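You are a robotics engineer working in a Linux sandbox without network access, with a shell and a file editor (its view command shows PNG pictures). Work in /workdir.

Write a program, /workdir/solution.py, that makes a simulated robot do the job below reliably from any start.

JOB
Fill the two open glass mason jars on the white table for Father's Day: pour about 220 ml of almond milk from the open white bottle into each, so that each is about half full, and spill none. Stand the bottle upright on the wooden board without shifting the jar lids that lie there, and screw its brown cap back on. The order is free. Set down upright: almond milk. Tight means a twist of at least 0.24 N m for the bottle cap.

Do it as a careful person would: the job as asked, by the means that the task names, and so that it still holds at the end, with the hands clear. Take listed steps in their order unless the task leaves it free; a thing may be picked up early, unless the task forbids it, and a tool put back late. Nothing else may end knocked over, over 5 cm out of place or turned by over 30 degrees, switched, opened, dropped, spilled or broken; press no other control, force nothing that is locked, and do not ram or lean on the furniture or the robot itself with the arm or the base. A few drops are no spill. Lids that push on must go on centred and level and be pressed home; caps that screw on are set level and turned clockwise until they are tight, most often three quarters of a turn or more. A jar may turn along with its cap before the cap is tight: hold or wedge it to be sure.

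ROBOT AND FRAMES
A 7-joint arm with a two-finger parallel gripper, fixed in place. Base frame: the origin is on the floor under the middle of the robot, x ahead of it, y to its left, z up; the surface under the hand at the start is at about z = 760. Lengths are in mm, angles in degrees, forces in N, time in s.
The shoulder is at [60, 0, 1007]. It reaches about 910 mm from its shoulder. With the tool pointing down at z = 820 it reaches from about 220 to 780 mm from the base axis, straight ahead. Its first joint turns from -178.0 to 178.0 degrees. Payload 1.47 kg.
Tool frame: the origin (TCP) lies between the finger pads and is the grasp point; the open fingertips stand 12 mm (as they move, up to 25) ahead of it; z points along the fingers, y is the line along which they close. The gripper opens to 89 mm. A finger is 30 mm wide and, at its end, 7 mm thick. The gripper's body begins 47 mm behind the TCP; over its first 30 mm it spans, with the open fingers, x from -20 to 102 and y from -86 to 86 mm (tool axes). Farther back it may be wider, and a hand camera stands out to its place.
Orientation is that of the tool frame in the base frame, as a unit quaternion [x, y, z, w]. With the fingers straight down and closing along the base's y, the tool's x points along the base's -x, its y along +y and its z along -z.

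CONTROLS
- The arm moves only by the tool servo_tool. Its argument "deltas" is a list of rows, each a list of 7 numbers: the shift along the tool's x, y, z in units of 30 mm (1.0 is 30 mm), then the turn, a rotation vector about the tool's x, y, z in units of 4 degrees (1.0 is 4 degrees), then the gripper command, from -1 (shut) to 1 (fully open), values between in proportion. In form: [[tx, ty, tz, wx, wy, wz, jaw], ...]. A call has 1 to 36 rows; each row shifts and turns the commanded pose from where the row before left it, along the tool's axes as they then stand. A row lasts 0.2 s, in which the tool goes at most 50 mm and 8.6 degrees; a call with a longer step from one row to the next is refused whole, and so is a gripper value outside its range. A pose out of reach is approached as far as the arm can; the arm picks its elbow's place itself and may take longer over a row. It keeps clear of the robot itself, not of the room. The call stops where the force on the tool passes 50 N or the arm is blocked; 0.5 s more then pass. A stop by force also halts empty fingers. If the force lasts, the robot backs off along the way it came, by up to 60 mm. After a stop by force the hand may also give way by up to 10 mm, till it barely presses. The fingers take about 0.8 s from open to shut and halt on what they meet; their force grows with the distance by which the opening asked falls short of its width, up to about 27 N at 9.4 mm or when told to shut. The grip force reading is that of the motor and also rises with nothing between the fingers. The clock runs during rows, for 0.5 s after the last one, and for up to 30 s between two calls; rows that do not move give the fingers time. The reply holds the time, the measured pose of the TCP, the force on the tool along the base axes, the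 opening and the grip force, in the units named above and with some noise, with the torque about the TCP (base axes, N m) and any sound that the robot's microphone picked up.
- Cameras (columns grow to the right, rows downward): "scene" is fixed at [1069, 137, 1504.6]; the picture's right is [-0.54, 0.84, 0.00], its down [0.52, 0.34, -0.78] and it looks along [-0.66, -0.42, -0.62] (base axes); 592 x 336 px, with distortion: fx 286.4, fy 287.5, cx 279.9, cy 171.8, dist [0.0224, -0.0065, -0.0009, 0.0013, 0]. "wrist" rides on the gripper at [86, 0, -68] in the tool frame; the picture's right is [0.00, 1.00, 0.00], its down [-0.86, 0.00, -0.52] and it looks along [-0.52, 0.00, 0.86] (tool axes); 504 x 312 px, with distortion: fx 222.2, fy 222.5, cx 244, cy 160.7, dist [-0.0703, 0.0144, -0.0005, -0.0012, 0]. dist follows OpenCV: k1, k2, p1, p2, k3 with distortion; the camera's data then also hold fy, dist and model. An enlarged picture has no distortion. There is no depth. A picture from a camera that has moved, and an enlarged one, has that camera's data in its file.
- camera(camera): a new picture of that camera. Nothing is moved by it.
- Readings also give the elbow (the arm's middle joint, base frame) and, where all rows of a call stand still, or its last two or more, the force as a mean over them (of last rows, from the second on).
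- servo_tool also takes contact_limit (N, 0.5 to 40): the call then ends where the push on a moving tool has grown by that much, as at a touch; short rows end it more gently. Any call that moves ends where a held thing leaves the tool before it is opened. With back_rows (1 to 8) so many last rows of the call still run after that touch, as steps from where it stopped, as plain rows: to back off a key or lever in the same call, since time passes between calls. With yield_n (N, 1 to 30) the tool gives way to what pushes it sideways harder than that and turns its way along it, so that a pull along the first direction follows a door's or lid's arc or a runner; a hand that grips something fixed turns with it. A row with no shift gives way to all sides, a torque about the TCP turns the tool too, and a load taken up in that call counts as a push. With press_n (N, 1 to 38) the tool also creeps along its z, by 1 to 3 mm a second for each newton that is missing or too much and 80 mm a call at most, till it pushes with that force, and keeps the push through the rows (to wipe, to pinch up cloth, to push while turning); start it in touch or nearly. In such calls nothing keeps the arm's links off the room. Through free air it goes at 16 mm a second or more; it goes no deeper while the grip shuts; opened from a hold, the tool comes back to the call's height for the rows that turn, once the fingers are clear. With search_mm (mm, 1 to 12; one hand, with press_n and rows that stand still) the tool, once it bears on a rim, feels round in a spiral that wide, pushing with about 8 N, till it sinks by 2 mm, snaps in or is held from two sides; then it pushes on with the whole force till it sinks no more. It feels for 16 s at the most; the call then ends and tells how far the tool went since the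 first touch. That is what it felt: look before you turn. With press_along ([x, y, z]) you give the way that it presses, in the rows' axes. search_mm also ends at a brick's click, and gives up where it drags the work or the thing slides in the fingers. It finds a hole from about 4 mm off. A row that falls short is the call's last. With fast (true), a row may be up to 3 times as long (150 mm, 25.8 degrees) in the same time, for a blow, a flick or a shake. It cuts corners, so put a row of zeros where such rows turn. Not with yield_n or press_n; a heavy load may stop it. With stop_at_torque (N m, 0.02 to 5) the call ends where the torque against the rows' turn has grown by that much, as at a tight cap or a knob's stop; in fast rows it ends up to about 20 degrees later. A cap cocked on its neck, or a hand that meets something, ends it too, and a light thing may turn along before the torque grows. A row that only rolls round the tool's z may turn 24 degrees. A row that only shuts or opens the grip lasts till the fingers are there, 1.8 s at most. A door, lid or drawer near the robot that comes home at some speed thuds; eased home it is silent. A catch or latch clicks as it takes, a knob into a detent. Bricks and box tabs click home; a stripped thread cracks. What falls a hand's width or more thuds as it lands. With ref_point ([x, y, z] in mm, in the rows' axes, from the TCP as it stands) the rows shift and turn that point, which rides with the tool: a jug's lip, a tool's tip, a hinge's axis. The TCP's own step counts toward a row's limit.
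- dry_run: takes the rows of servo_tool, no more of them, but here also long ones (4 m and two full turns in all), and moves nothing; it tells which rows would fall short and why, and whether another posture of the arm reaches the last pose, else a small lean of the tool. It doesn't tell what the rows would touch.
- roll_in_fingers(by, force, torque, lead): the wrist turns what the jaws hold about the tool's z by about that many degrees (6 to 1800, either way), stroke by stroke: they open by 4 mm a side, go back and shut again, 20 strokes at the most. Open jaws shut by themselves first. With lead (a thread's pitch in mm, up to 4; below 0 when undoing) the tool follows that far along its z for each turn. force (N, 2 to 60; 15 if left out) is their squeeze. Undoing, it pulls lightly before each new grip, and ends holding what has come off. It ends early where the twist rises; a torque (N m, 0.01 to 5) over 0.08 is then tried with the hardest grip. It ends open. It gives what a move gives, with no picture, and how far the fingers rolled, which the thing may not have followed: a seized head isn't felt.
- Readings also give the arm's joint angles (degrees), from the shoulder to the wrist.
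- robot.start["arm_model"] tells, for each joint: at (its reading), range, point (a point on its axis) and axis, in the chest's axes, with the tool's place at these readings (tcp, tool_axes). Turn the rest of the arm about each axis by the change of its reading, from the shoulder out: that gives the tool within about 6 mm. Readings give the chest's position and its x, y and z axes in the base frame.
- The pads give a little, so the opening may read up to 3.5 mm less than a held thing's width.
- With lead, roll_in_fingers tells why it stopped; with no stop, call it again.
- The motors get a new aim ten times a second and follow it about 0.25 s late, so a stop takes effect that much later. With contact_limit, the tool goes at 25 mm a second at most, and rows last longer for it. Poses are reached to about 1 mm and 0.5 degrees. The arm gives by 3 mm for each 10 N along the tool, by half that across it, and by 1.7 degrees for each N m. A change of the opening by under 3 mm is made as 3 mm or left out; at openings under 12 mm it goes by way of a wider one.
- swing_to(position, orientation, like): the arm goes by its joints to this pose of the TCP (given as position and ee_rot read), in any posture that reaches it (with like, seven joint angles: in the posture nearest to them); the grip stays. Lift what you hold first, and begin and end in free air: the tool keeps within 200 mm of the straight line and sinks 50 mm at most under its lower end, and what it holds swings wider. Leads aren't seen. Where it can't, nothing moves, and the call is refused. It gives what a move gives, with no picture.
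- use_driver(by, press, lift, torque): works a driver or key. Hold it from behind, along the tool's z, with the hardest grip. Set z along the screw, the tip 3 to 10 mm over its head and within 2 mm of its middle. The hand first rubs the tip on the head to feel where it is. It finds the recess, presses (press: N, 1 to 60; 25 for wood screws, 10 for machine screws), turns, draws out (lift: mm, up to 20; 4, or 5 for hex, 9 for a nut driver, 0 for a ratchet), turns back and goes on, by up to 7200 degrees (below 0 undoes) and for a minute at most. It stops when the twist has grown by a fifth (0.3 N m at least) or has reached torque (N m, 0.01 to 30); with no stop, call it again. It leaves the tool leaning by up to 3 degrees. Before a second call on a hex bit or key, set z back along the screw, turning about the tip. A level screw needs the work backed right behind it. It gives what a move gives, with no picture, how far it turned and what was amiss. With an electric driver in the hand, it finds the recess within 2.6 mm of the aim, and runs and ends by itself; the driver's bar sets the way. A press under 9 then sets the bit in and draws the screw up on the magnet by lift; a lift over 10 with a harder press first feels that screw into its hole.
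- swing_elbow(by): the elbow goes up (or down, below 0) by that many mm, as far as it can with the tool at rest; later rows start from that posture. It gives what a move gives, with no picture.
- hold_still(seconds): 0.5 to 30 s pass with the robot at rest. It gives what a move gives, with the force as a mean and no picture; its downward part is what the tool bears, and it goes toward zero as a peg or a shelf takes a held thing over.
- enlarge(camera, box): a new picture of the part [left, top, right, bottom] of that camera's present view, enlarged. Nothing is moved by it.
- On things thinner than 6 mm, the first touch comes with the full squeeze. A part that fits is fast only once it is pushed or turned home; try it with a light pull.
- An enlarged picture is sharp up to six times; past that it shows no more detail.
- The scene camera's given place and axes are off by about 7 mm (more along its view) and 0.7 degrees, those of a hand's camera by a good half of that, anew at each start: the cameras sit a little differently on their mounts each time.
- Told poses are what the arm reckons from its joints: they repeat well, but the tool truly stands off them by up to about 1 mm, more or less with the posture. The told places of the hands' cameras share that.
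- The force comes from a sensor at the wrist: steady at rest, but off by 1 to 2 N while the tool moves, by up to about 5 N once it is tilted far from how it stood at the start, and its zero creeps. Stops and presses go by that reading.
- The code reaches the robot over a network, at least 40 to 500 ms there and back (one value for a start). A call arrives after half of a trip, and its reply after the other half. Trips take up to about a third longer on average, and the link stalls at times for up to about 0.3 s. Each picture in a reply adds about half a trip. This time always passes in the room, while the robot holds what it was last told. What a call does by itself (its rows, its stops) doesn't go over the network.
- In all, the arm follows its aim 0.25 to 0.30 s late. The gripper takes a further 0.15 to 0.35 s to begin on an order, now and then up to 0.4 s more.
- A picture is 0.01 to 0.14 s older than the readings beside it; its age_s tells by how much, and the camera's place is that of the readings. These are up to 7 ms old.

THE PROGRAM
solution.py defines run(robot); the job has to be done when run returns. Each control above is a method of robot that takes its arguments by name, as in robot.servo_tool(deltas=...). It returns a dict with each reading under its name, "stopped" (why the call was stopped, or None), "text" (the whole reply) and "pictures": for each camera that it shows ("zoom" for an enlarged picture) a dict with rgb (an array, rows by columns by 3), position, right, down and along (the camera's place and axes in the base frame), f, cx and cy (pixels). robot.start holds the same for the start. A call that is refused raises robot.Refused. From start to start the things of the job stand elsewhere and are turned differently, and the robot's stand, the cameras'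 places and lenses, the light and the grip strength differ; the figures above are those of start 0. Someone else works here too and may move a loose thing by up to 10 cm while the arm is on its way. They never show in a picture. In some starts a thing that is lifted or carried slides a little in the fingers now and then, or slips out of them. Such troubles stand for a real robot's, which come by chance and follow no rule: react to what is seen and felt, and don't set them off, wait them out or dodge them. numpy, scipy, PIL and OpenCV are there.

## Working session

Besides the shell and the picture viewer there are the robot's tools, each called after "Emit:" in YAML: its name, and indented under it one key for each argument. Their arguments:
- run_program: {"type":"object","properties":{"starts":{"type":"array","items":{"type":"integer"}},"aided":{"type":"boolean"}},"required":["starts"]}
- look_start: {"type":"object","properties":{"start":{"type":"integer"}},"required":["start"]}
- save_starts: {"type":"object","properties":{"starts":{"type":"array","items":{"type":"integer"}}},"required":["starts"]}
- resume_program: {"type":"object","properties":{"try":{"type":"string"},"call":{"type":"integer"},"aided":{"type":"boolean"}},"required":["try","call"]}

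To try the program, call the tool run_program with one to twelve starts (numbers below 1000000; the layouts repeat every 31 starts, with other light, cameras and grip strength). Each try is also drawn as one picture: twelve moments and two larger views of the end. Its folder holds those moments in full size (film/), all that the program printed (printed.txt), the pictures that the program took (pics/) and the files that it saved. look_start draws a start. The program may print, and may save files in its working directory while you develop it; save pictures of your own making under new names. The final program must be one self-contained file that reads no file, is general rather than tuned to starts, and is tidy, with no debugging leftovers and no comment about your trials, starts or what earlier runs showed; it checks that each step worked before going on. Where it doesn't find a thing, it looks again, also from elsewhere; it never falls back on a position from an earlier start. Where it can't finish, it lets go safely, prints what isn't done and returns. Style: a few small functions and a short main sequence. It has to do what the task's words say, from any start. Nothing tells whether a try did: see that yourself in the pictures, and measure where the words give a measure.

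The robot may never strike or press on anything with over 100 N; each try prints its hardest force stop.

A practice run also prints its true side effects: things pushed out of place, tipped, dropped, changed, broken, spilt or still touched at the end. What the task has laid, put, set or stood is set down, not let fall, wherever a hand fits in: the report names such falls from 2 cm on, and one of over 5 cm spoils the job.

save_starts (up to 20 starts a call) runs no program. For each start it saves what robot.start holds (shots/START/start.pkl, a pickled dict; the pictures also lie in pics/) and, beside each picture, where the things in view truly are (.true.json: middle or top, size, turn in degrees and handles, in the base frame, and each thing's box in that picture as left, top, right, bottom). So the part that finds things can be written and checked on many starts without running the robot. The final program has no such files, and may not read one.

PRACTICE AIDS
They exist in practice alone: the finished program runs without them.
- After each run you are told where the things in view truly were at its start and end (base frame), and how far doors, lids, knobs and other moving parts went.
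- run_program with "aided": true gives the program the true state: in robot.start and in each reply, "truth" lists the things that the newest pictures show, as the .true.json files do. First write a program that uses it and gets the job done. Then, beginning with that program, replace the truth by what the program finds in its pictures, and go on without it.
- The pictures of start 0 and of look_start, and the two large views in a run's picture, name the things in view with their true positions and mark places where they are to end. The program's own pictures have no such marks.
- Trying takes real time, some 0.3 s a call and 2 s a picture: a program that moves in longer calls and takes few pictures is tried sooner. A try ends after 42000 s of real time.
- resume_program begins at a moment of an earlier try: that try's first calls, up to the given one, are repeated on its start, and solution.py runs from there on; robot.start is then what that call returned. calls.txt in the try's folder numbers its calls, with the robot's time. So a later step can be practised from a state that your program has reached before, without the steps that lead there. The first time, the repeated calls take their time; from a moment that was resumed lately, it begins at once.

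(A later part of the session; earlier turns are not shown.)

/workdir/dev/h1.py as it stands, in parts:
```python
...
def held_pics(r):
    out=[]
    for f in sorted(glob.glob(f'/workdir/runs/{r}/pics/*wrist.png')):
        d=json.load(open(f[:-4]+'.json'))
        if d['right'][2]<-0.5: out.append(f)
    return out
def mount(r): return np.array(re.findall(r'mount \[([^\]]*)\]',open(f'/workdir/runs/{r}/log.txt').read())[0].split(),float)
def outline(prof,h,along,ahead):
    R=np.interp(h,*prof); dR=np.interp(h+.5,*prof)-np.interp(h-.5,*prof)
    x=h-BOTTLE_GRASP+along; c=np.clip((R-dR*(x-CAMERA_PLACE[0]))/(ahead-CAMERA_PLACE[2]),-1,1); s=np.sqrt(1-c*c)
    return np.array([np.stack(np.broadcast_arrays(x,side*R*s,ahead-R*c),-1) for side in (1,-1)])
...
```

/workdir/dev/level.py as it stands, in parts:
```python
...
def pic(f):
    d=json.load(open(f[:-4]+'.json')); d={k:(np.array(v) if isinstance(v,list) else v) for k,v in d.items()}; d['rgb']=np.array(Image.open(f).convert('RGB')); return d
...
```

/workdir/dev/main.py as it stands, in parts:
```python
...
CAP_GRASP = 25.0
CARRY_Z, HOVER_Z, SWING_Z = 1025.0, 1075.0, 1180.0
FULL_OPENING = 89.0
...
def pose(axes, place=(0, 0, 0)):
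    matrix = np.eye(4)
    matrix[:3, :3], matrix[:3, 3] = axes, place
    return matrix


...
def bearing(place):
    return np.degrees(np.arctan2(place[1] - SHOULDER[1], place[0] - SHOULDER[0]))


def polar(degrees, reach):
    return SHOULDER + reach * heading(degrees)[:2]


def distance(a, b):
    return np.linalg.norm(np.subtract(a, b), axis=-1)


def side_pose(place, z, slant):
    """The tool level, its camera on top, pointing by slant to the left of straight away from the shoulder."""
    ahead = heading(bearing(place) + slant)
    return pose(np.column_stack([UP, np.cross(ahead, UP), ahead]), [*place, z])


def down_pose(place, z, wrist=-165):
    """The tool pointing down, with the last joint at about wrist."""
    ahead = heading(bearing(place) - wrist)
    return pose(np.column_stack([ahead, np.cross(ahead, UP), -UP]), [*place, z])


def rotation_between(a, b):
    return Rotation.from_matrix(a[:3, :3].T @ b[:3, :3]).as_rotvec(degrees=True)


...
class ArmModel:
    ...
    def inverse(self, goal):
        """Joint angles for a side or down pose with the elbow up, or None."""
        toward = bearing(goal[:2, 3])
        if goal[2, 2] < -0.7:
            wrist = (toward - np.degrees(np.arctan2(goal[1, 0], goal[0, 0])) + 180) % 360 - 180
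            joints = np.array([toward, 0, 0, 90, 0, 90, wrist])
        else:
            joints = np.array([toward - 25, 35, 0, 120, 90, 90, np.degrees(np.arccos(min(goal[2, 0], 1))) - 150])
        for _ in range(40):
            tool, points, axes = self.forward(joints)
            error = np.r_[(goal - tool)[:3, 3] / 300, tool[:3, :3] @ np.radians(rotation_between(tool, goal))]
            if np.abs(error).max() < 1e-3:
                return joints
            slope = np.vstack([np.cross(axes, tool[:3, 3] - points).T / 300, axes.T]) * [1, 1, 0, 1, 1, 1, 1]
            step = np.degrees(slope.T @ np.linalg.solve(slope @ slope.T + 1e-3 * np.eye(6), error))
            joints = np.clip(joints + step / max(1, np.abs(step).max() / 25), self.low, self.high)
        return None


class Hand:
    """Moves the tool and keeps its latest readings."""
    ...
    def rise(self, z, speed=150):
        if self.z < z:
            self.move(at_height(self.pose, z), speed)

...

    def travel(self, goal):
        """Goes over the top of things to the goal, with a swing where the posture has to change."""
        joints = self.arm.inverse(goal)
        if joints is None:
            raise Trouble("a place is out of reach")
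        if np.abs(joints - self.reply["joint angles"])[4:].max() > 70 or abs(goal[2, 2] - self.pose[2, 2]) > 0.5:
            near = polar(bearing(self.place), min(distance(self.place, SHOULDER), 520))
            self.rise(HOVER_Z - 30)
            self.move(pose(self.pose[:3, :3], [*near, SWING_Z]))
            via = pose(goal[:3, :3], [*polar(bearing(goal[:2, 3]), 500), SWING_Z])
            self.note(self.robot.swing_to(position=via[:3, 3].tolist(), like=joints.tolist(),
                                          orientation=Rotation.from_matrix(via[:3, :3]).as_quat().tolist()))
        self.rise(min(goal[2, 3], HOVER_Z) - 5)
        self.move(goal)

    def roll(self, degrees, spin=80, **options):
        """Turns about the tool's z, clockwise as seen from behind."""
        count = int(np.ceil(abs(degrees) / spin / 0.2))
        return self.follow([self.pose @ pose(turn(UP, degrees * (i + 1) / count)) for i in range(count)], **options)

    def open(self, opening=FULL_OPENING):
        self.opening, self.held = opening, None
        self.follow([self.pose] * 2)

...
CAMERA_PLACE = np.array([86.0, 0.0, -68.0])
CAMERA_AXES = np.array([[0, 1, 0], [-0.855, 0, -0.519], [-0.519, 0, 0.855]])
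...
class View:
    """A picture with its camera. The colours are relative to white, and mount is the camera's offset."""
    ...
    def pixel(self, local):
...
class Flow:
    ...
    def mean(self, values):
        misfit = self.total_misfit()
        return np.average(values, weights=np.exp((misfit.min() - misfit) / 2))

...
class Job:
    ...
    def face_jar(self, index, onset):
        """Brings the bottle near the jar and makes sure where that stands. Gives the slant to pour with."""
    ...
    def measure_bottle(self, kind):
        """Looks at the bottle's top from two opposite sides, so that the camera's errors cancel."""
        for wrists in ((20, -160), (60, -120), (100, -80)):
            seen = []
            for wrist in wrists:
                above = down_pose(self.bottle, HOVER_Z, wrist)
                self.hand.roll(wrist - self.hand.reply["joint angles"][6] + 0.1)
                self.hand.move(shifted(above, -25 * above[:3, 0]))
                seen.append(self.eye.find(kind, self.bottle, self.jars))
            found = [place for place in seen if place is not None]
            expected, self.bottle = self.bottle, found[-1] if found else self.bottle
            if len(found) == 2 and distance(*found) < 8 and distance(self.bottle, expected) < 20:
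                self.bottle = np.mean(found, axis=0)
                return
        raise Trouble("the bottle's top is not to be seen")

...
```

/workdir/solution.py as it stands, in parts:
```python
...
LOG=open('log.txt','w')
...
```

View /tmp/a.png

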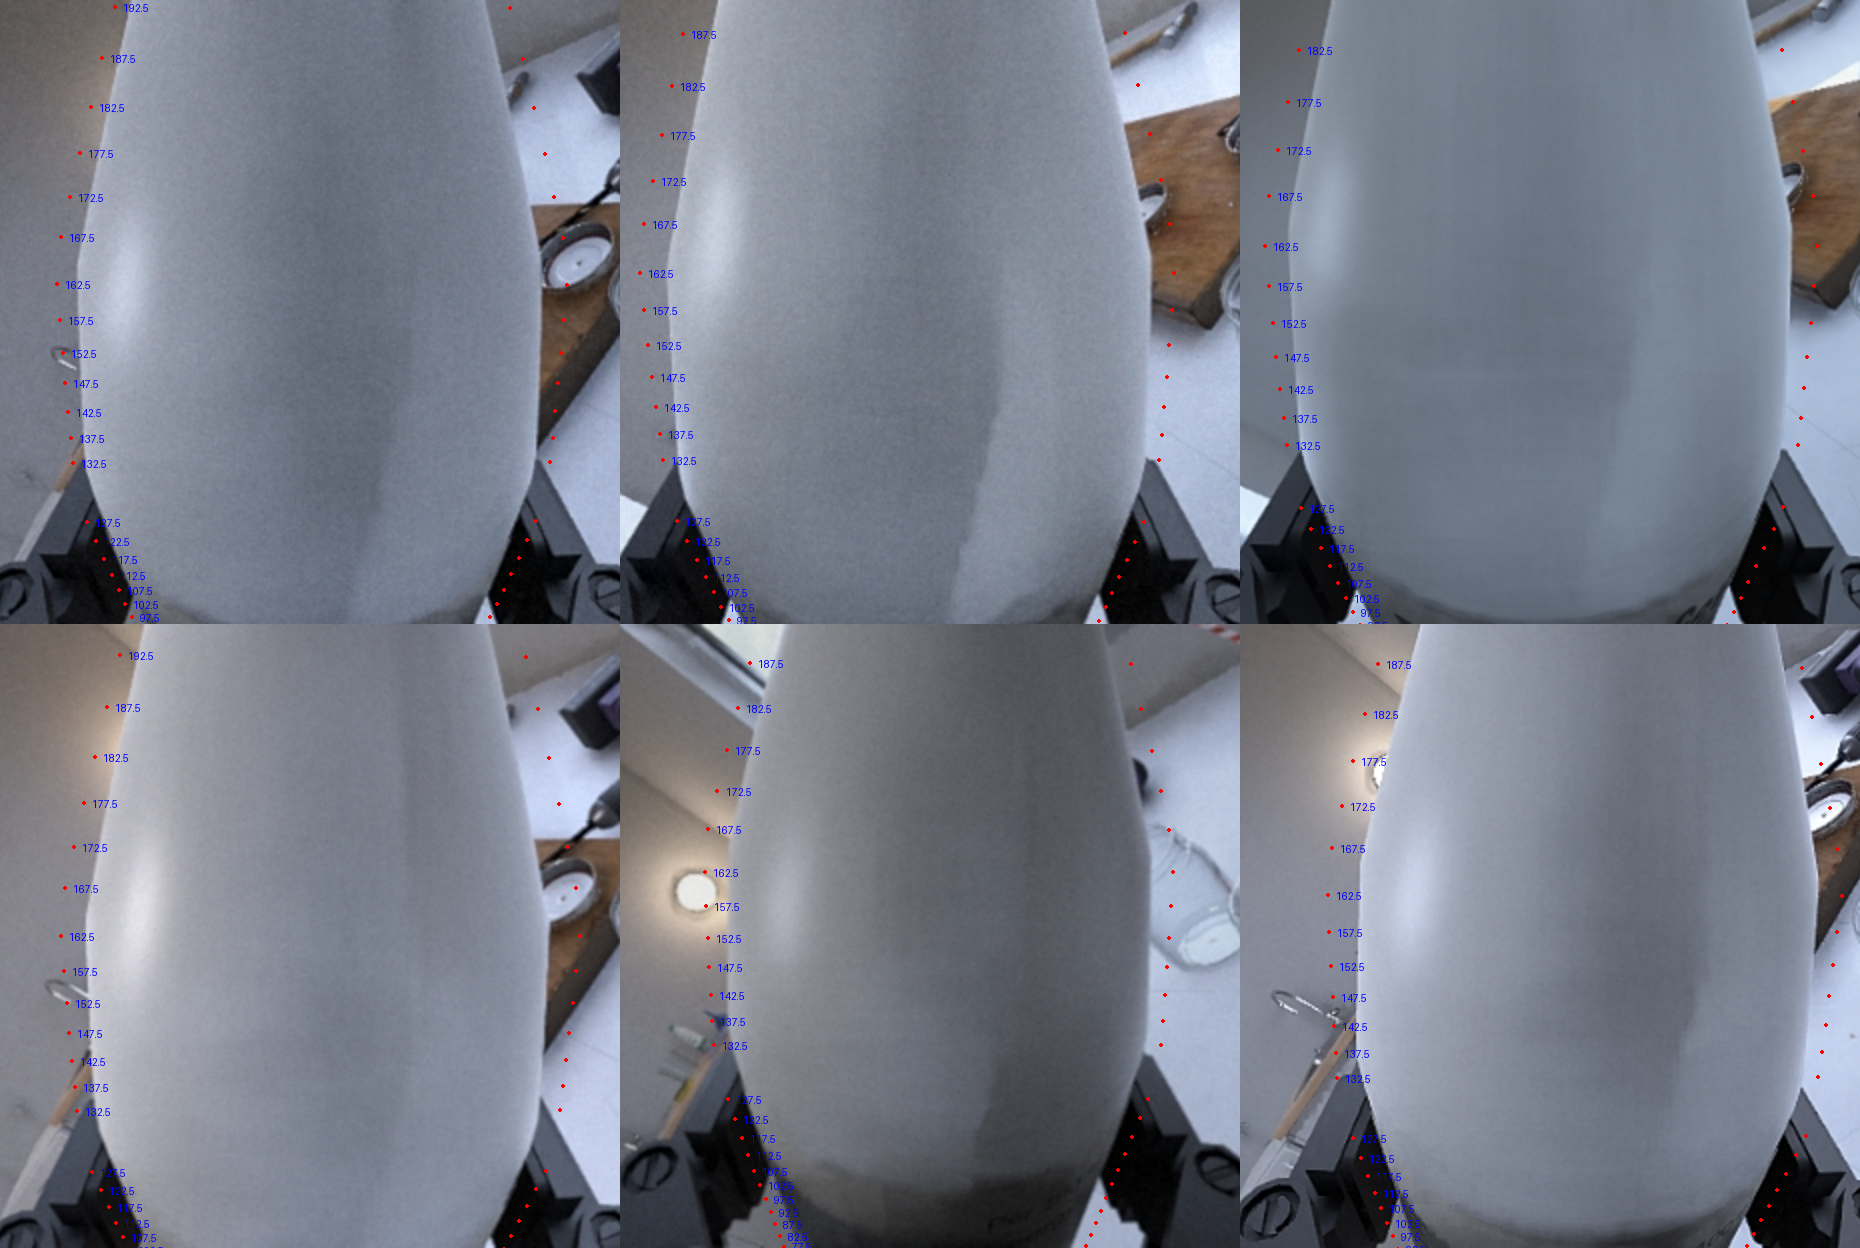

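```bash
cd /workdir && cat > dev/h2.py <<'EOF'
from h1 import *
from scipy.optimize import minimize
np.set_printoptions(precision=1,suppress=True,linewidth=200)
S=[]
for r in ['023_start0','023_start1','023_start4','023_start10','023_start24','021_start2','021_start3','021_start6']:
    log=open(f'/workdir/runs/{r}/log.txt').read()
    tr=[np.array(x.split(),float) for x in re.findall(r'== face_jar.*\n.*\n *inhand \[([^\]]*)\]',log)]
    for f,t in zip(held_pics(r),tr):
        v=View(pic(f),220.); g=np.abs(ndimage.gaussian_filter(np.log(v.rgb+0.1),(1.5,1.0,0),order=(0,1,0))).mean(2); e=g/(g+0.03)
        S.append((r,v,e,mount(r),t-[11,0,0]))
h=np.arange(100,215,2.)+1
def score(s,prof,x,z,y=0):
    r,v,e,m,t=s; u,w=v.pixel((outline(prof,h,x,z)+[0,y,0]-CAMERA_PLACE)@CAMERA_AXES.T-m)
    ok=(w>0)&(w<311); return (ndimage.map_coordinates(e,[w,u],order=1)*ok).sum((0,-1))/ok.sum((0,-1))
def prof(p): return np.array([[0,p[0],p[1],p[2],222],[p[3],p[3],p[4],19,19]])
def cost(p): return -np.mean([max(score(s,prof(p),s[4][0],s[4][2]+dz,y) for y in np.arange(-1.5,1.6,.3) for dz in (-1,-.5,0,.5,1)) for s in S])
p0=np.array([130,165,199,40.5,33.5])
res=minimize(cost,p0,method='Nelder-Mead',options=dict(initial_simplex=np.vstack([p0,p0+np.diag([4,3,3,.7,.7])]),maxfev=150)); print(res.x,res.fun)
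P=prof(res.x)
X,Z=np.meshgrid(np.arange(-30,16,1.),np.arange(-6,20,.5))
for s in S:
    sc=np.max([score(s,P,X[...,None],Z[...,None],y) for y in np.arange(-2,2.1,.4)],0); i=np.unravel_index(sc.argmax(),sc.shape)
    far=np.where(abs(X-X[i])>5,sc,0).max()
    print(s[0],s[4],X[i],Z[i],sc[i].round(2),far.round(2))
EOF
cd dev && time python3 h2.py
```

```text
[131.  164.3 198.7  40.8  33.6] -0.7310403349414657
023_start0 [-1.3 -0.5  2.5] -1.0 2.0 0.81 0.53
023_start0 [-2.  -0.3  2.2] -1.0 2.5 0.7 0.5
023_start1 [-1.8 -0.4  1.9] -2.0 2.0 0.73 0.46
023_start1 [-2.  -0.   1.6] -2.0 2.0 0.72 0.5
023_start4 [-0.6 -0.2  2.8] 0.0 2.5 0.73 0.48
023_start4 [-0.5 -0.2  1.6] 0.0 1.0 0.75 0.49
023_start10 [-1.3 -0.2  2.7] -1.0 3.5 0.74 0.51
023_start10 [-1.4 -0.   2.5] -1.0 3.5 0.67 0.5
023_start24 [-0.2  0.6  2.9] -1.0 3.5 0.7 0.51
023_start24 [-0.3  0.5  3.6] 0.0 3.5 0.67 0.53
021_start2 [-0.7  0.3  4. ] -1.0 3.5 0.76 0.48
021_start2 [-1.2 -0.2  3.2] -1.0 3.5 0.74 0.49
021_start3 [-0.3 -0.   1.2] 0.0 1.5 0.73 0.47
021_start3 [ 0.5 -0.5  0.5] 0.0 2.0 0.73 0.49
021_start6 [-0.1 -0.5  1.1] 0.0 2.0 0.77 0.53
021_start6 [-0.1  0.   1.8] -1.0 2.0 0.72 0.48
real	0m17.329s
user	0m16.518s
sys	0m0.959s
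```

```bash
cd /workdir && python3 - <<'EOF'
s=open('dev/main.py').read()
def rep(a,b,n=1):
    global s
    assert s.count(a)==n,(a,s.count(a))
    s=s.replace(a,b)
i=s.index('    def travel'); j=s.index('    def roll')
s=s[:i]+'''    def travel(self, goal):
        """Goes over the top of things to a side or down pose. The tool changes between the two high up."""
        down = goal[2, 2] < -0.5
        if down != (self.pose[2, 2] < -0.5):
            near = polar(bearing(self.place), 480)
            ends = [side_pose(near, TURN_Z, 75), down_pose(near, TURN_Z, -120)][::1 if down else -1]
            self.travel(ends[0])
            self.move(ends[1])
        self.rise(min(goal[2, 3], HOVER_Z) - 5)
        spin = wrist_angle(goal) - self.reply["joint angles"][6]
        if down and abs(spin) > 60:
            self.roll(spin)
        self.move(goal)

'''+s[j:]
rep('CARRY_Z, HOVER_Z, SWING_Z = 1025.0, 1075.0, 1180.0','CARRY_Z, HOVER_Z, TURN_Z = 1025.0, 1075.0, 1130.0')
rep('''def rotation_between(a, b):''','''def wrist_angle(down):
    return (bearing(down[:2, 3]) - np.degrees(np.arctan2(down[1, 0], down[0, 0])) + 180) % 360 - 180


def rotation_between(a, b):''')
rep('''            wrist = (toward - np.degrees(np.arctan2(goal[1, 0], goal[0, 0])) + 180) % 360 - 180
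            joints = np.array([toward, 0, 0, 90, 0, 90, wrist])''','''            joints = np.array([toward, 0, 0, 90, 0, 90, wrist_angle(goal)])''')
rep('''                self.hand.roll(wrist - self.hand.reply["joint angles"][6] + 0.1)
                self.hand.move(shifted''','''                self.hand.travel(shifted''')
open('dev/main.py','w').write(s)
EOF
cat > dev/x3.py <<'EOF'

np.set_printoptions(precision=0,suppress=True,linewidth=200)
def run(robot):
    hand=Hand(robot); rng=np.random.default_rng(1); LOG=open('log.txt','w')
    _m=Hand.move
    def move(self,goal,*a,**k):
        _m(self,goal,*a,**k); print('%.0f'%self.time,'down' if goal[2,2]<-.5 else 'side',np.array(self.reply['joint angles']),self.arm.inverse(goal),'err %.1f %.1f'%(distance(goal[:3,3],self.pose[:3,3]),np.linalg.norm(rotation_between(goal,self.pose))),np.array(self.reply['elbow'])[2],file=LOG,flush=True)
    Hand.move=move
    hand.travel(down_pose(polar(-85,360),1200))
    for a,r,sl,w in ((-80,760,45,-165),(40,450,110,20),(-30,450,90,-160),(-60,600,60,70),(0,520,75,-100)):
        hand.travel(side_pose(polar(a,r),1060,sl))
        hand.travel(down_pose(polar(a+rng.uniform(-30,30),rng.uniform(330,560)),1090,w))
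EOF
cat dev/main.py dev/x3.py > solution.py
```

```text
(no output)
```

Emit:
run_program:
  starts: [5]
  aided: true

```text
start 5: the program ran to its end; ended at 135 s after 41 calls; force stops 0; side effects: none; picture: runs/024_start5/film.png
truly, at the start (base frame, mm): original almond milk bottle middle [487.0, -303.0, 871.0], turned 83.0 degrees; mason jar middle [576.0, -64.0, 821.0], turned -11.0 degrees; mason jar middle [494.0, -186.0, 821.0], turned 151.0 degrees; backing board top [590.0, 390.0, 793.0], turned -90.0 degrees
truly, at the end (base frame, mm): original almond milk bottle middle [487.0, -303.0, 871.0], turned 83.0 degrees; mason jar middle [576.0, -64.0, 821.0], turned -11.0 degrees; mason jar middle [494.0, -186.0, 821.0], turned 151.0 degrees; backing board top [590.0, 390.0, 793.0], turned -90.0 degrees; screw band middle [550.0, 275.0, 801.0], turned -29.0 degrees; drilled jar lid middle [550.0, 275.0, 796.0], turned -29.0 degrees; screw band middle [653.0, 183.0, 801.0], turned -15.0 degrees; bottle cap middle [320.0, -250.0, 768.0], turned -90.0 degrees; pilot-holed jar lid middle [653.0, 183.0, 796.0], turned -15.0 degrees; clippers handle middle [663.0, -100.0, 765.0], turned to 20.0 degrees (shut 0.0, open 20.0)
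truly, parts that move: drill chuck turns from 0 (shut) to 360 (open) degrees: -0 at the start, -0 to -0 on the way, -0 at the end; drill speed switch slides from 0 (shut) to 9 (open) mm: 0 at the start, 0 to 0 on the way, 0 at the end; drill trigger slides from 0 (shut) to 7 (open) mm: -0 at the start, -0 to -0 on the way, -0 at the end; clippers handle turns from 0 (shut) to 20 (open) degrees: 20 at the start, 20 to 20 on the way, 20 at the end; kitchen scale tare button slides from 0 (shut) to 2 (open) mm: -0 at the start, -0 to -0 on the way, -0 at the end
```

```bash
cd /workdir && cat runs/024_start5/log.txt | sed 's/\. */ /g; s/  */ /g'
```

```text
9 down [ -29 -25 -39 95 -16 104 -148 ] [ -85 -17 0 96 -0 102 -165 ] err 2 3 0 4 1289 9
12 down [ -35 3 -52 88 2 90 -122 ] [ -85 2 0 88 -0 90 -120 ] err 0 3 0 4 1298 1
18 side [ -67 12 -55 115 86 112 -125 ] [-117 7 0 115 81 104 -124 ] err 0 6 0 3 1288 0
21 side [ -66 44 -41 84 126 80 -117 ] [ -94 38 0 82 107 63 -124 ] err 1 4 0 4 1187 9
22 side [ -66 44 -42 84 126 79 -116 ] [ -93 37 0 82 106 63 -123 ] err 0 5 0 0 1192 0
25 side [ -63 11 -53 116 86 112 -125 ] [-112 7 0 115 81 104 -124 ] err 1 1 0 2 1289 1
30 down [ -36 3 -46 88 2 90 -121 ] [ -80 2 0 88 -0 90 -120 ] err 1 1 0 2 1298 0
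33 down [ -45 19 -44 77 13 89 -173 ] [ -79 15 0 78 -0 87 -165 ] err 0 9 0 4 1271 0
36 down [ -33 3 -48 88 2 90 -122 ] [ -79 2 0 88 -0 90 -120 ] err 0 3 0 3 1298 0
41 side [ -63 11 -52 115 86 111 -125 ] [-111 7 0 115 81 104 -124 ] err 0 5 0 4 1289 1
49 side [ 10 34 4 86 59 128 -131 ] [ 12 34 0 86 61 129 -131 ] err 2 3 0 4 1220 1
50 side [ 9 34 4 86 60 128 -130 ] [ 13 34 0 86 61 130 -131 ] err 0 3 0 2 1221 9
53 side [ 7 7 1 115 80 104 -124 ] [ 8 7 0 115 81 104 -124 ] err 0 5 0 1 1290 9
58 down [ 27 2 14 88 -1 91 -119 ] [ 40 2 0 88 -0 90 -120 ] err 0 4 0 4 1298 1
63 down [17 15 2 77 -1 88 20 ] [19 15 0 78 0 87 20 ] err 1 4 0 2 1275 2
67 down [ 3 2 16 88 -0 91 -120 ] [ 19 2 0 88 -0 90 -120 ] err 0 5 0 4 1298 0
72 side [ -18 8 4 115 80 104 -124 ] [ -13 7 0 115 81 104 -124 ] err 1 2 0 3 1291 1
76 side [ -44 21 -21 108 73 120 -135 ] [ -62 20 0 109 69 115 -133 ] err 0 6 0 2 1263 0
77 side [ -44 20 -21 108 73 120 -134 ] [ -62 19 0 108 69 115 -132 ] err 0 8 0 2 1265 0
79 side [ -41 8 -22 115 82 107 -124 ] [ -62 7 0 115 81 104 -124 ] err 0 6 0 3 1291 2
84 down [ -20 2 -10 88 0 90 -120 ] [ -30 2 0 88 -0 90 -120 ] err 0 2 0 3 1298 1
86 down [ -23 -10 -16 107 -3 82 -158 ] [ -41 -10 0 107 -0 82 -160 ] err 0 2 0 1 1304 0
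89 down [ -25 2 -16 88 0 90 -121 ] [ -41 2 0 88 -0 90 -120 ] err 0 9 0 2 1297 8
94 side [ -47 8 -28 116 83 107 -124 ] [ -73 7 0 115 81 104 -124 ] err 0 1 0 2 1290 9
97 side [ -56 23 -32 109 102 95 -128 ] [ -83 20 0 109 94 85 -129 ] err 1 2 0 5 1259 1
98 side [ -56 22 -32 109 101 94 -127 ] [ -84 19 0 108 94 85 -128 ] err 1 2 0 0 1262 0
100 side [ -58 8 -36 116 84 108 -124 ] [ -92 7 0 115 81 104 -124 ] err 0 9 0 3 1291 0
106 down [ -35 2 -26 88 1 91 -121 ] [ -60 2 0 88 -0 90 -120 ] err 0 7 0 4 1298 0
111 down [-21 -11 -18 108 -3 82 73 ] [-40 -10 0 108 0 82 70 ] err 0 9 0 2 1304 0
116 down [ -4 2 -37 88 2 90 -121 ] [ -40 2 0 88 -0 90 -120 ] err 0 9 0 1 1298 1
121 side [ -31 10 -44 115 85 110 -124 ] [ -72 7 0 115 81 104 -124 ] err 0 9 0 4 1290 1
125 side [ -8 20 -24 110 86 108 -131 ] [ -29 19 0 111 81 101 -130 ] err 2 4 0 4 1265 0
126 side [ -8 20 -24 110 86 108 -130 ] [ -29 18 0 110 81 101 -129 ] err 0 5 0 0 1266 7
127 side [ -8 8 -26 115 82 107 -124 ] [ -32 7 0 115 81 104 -124 ] err 0 7 0 0 1291 1
132 down [ 12 2 -13 88 0 90 -120 ] [ 0 2 0 88 -0 90 -120 ] err 0 2 0 3 1298 1
135 down [ 16 -28 -10 122 -4 85 -96 ] [ 3 -27 0 123 -0 85 -100 ] err 1 1 0 4 1291 1
```

```bash
cd /workdir && cat > dev/f1.py <<'EOF'
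import re,sys,glob,numpy as np
from scipy.optimize import least_squares
np.set_printoptions(precision=2,suppress=True,linewidth=200)
TILTS=np.arange(40,116.)
def kept(prof,wall):
    z=np.arange(.5,222); r=np.interp(z,*prof)-wall; out=[]
    for t in TILTS:
        l=np.clip(((222-z)/np.tan(np.radians(t))-r[-1])/r,-1,1); out.append((r*r*(np.pi/2+np.arcsin(l)+l*np.sqrt(1-l*l))).sum()/1000)
    return np.array(out)
runs=[]
for f in sorted(sum([glob.glob(f'/workdir/runs/{a}_start*/log.txt') for a in sys.argv[1:]],[])):
    L=open(f).read().split('\n'); W=[]; P=[]; cur=None
    for l in L:
        a=l.split()
        if not a: continue
        if a[0]=='weigh':
            W.append(float(a[2]))
            if P and 'after' not in P[-1]: P[-1]['after']=W[-1]
        if a[0]=='lip': cur=dict(t=[],l=[],before=W[-1]); P.append(cur)
        if a[0]=='TILT': cur['t'].append([float(x) for x in a[1:]])
        if a[0]=='LOSS': cur['l'].append([float(a[1]),float(a[2]),len(cur['t'])])
    if len(P)==2 and 'after' in P[1]: runs.append((f.split('/')[-2],W[1]-W[0],P))
def sim(K,v,rate,power,scale,p):
    ts=[(p['t'][0][0]-.1,p['t'][0][2])]
    for s,e,t in p['t']: ts+=[(s,ts[-1][1]),(e,t)]
    T=np.arange(ts[0][0],ts[-1][0]+.5,.05); k=np.interp(np.interp(T,*np.transpose(ts)),TILTS,K); o=0; out=[]
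    for kk in k: o+=.05*rate*(max(scale*(v-kk)-o,0)/100)**power; out.append(o)
    return T,np.array(out)
def res(x,K,show=False):
    R=[]
    for (name,w,P),dv in zip(runs,x[4:]):
        v=(w-x[3])/.0101+dv; R.append([dv/10]); s=f'{name} v0 {v:.0f} dv {dv:.0f}'
        for p in P:
            T,o=sim(K,v,*x[:3],p); l=np.array(p['l']); e=l[:,1]-.0101*np.interp(l[:,0],T,o)
            for g in np.unique(l[:,2]): m=e[l[:,2]==g]; R+=[(m-m.mean())/.035,[m.mean()/.16]]
            R.append([(p['before']-p['after']-.0101*o[-1])/.1]); v-=o[-1]/x[2]; s+=f' | model {o[-1]:.0f} weighed {(p["before"]-p["after"])/.0101:.0f}'
        if show: print(s)
    return np.concatenate(R)
for prof,wall in (([[0,8,130,165,202,222],[38,43,43,36,19,19]],1),([[0,8,131,164.3,198.7,222],[36,40.8,40.8,33.6,19,19]],1)):
    K=kept(prof,wall); r=least_squares(res,[25,1.3,1,.65]+[0]*len(runs),args=(K,),x_scale=[3,.1,.03,.1]+[10]*len(runs)); print(r.x[:4],2*r.cost,len(r.fun)); res(r.x,K,True)
EOF
time python3 dev/f1.py 021 023
```

```text
[ 1.69  3.05  0.99 -0.62] 98.07400144476654 241
021_start2 v0 705 dv 13 | model 230 weighed 248 | model 233 weighed 216
021_start3 v0 699 dv -7 | model 224 weighed 216 | model 218 weighed 218
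021_start6 v0 699 dv -29 | model 239 weighed 231 | model 208 weighed 217
023_start0 v0 713 dv -1 | model 223 weighed 219 | model 219 weighed 218
023_start1 v0 724 dv 6 | model 226 weighed 232 | model 228 weighed 228
023_start10 v0 707 dv -1 | model 224 weighed 224 | model 213 weighed 208
023_start24 v0 723 dv 10 | model 222 weighed 233 | model 246 weighed 250
023_start4 v0 724 dv 8 | model 216 weighed 211 | model 214 weighed 213
[1.65 3.04 1.07 0.05] 97.40692514346043 241
021_start2 v0 639 dv 14 | model 230 weighed 248 | model 232 weighed 216
021_start3 v0 633 dv -6 | model 224 weighed 216 | model 217 weighed 218
021_start6 v0 633 dv -29 | model 239 weighed 231 | model 207 weighed 217
023_start0 v0 647 dv -1 | model 223 weighed 219 | model 219 weighed 218
023_start1 v0 657 dv 6 | model 227 weighed 232 | model 228 weighed 228
023_start10 v0 641 dv -1 | model 225 weighed 224 | model 213 weighed 208
023_start24 v0 657 dv 10 | model 223 weighed 233 | model 245 weighed 250
023_start4 v0 658 dv 8 | model 217 weighed 211 | model 214 weighed 213
real	0m4.759s
user	0m4.858s
sys	0m0.058s
```

```bash
cd /workdir && cat >> dev/f1.py <<'EOF'
for pw in (1.3,2,2.5,3):
    f=lambda x: res(np.r_[x[0],pw,x[1:]],K); r=least_squares(f,[10,1,.4]+[0]*len(runs),x_scale=[3,.03,.1]+[10]*len(runs)); print(pw,r.x[:3],2*r.cost)
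    f=lambda x: res(np.r_[x[0],pw,1,x[1:]],K); r=least_squares(f,[10,.4]+[0]*len(runs),x_scale=[3,.1]+[10]*len(runs)); print(pw,'scale 1',r.x[:2],2*r.cost)
    if pw==2.5: res(np.r_[r.x[0],pw,1,r.x[1:]],K,True)
print(np.c_[TILTS,K][15::5].T)
EOF
python3 dev/f1.py 021 023 | tail -19
```

```text
023_start4 v0 658 dv 8 | model 217 weighed 211 | model 214 weighed 213
1.3 [16.22  1.06  1.11] 98.09663455650451
1.3 scale 1 [15.93  0.96] 124.65232178870238
2 [7.82 1.06 0.69] 97.50669144192418
2 scale 1 [7.62 0.51] 124.62356366717557
2.5 [3.91 1.07 0.39] 97.42383655785959
2.5 scale 1 [3.76 0.18] 124.75863700231879
021_start2 v0 627 dv 13 | model 228 weighed 248 | model 218 weighed 216
021_start3 v0 620 dv -6 | model 223 weighed 216 | model 204 weighed 218
021_start6 v0 621 dv -29 | model 237 weighed 231 | model 195 weighed 217
023_start0 v0 635 dv -0 | model 222 weighed 219 | model 206 weighed 218
023_start1 v0 645 dv 6 | model 225 weighed 232 | model 215 weighed 228
023_start10 v0 629 dv -1 | model 223 weighed 224 | model 200 weighed 208
023_start24 v0 644 dv 10 | model 221 weighed 233 | model 231 weighed 250
023_start4 v0 645 dv 8 | model 215 weighed 211 | model 202 weighed 213
3 [1.76 1.07 0.07] 97.40698129056508
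3 scale 1 [ 1.67 -0.17] 124.88928140494112
[[ 55.    60.    65.    70.    75.    80.    85.    90.    95.   100.   105.   110.   115.  ]
 [840.85 820.22 787.   734.04 642.72 496.18 333.03 177.8   54.24   7.06   0.     0.     0.  ]]
```

```bash
cd /workdir && python3 - <<'EOF'
s=open('dev/f1.py').read()
s=s[:s.index('for prof,wall in')]+'''K=kept([[0,8,131,164.3,198.7,222],[36,40.8,40.8,33.6,19,19]],0)
f=lambda x: res(np.r_[x[0],2,1,x[1:]],K); r=least_squares(f,[10,.4]+[0]*len(runs),x_scale=[3,.1]+[10]*len(runs)); print('scale 1',r.x[:2],2*r.cost,len(r.fun)); res(np.r_[r.x[0],2,1,r.x[1:]],K,True)
f=lambda x: res(np.r_[x[0],2,x[1:]],K); r=least_squares(f,[10,1,.4]+[0]*len(runs),x_scale=[3,.03,.1]+[10]*len(runs)); print(r.x[:3],2*r.cost)
'''
open('dev/f1.py','w').write(s)
EOF
python3 dev/f1.py 021 023
```

```text
scale 1 [8.27 0.51] 111.54752927056111 241
021_start2 v0 594 dv 13 | model 228 weighed 248 | model 222 weighed 216
021_start3 v0 587 dv -6 | model 223 weighed 216 | model 207 weighed 218
021_start6 v0 588 dv -29 | model 237 weighed 231 | model 198 weighed 217
023_start0 v0 602 dv -1 | model 222 weighed 219 | model 210 weighed 218
023_start1 v0 612 dv 6 | model 226 weighed 232 | model 218 weighed 228
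023_start10 v0 596 dv -1 | model 223 weighed 224 | model 204 weighed 208
023_start24 v0 611 dv 10 | model 222 weighed 233 | model 235 weighed 250
023_start4 v0 612 dv 8 | model 215 weighed 211 | model 205 weighed 213
[7.83 1.05 0.59] 97.94119519420079
```

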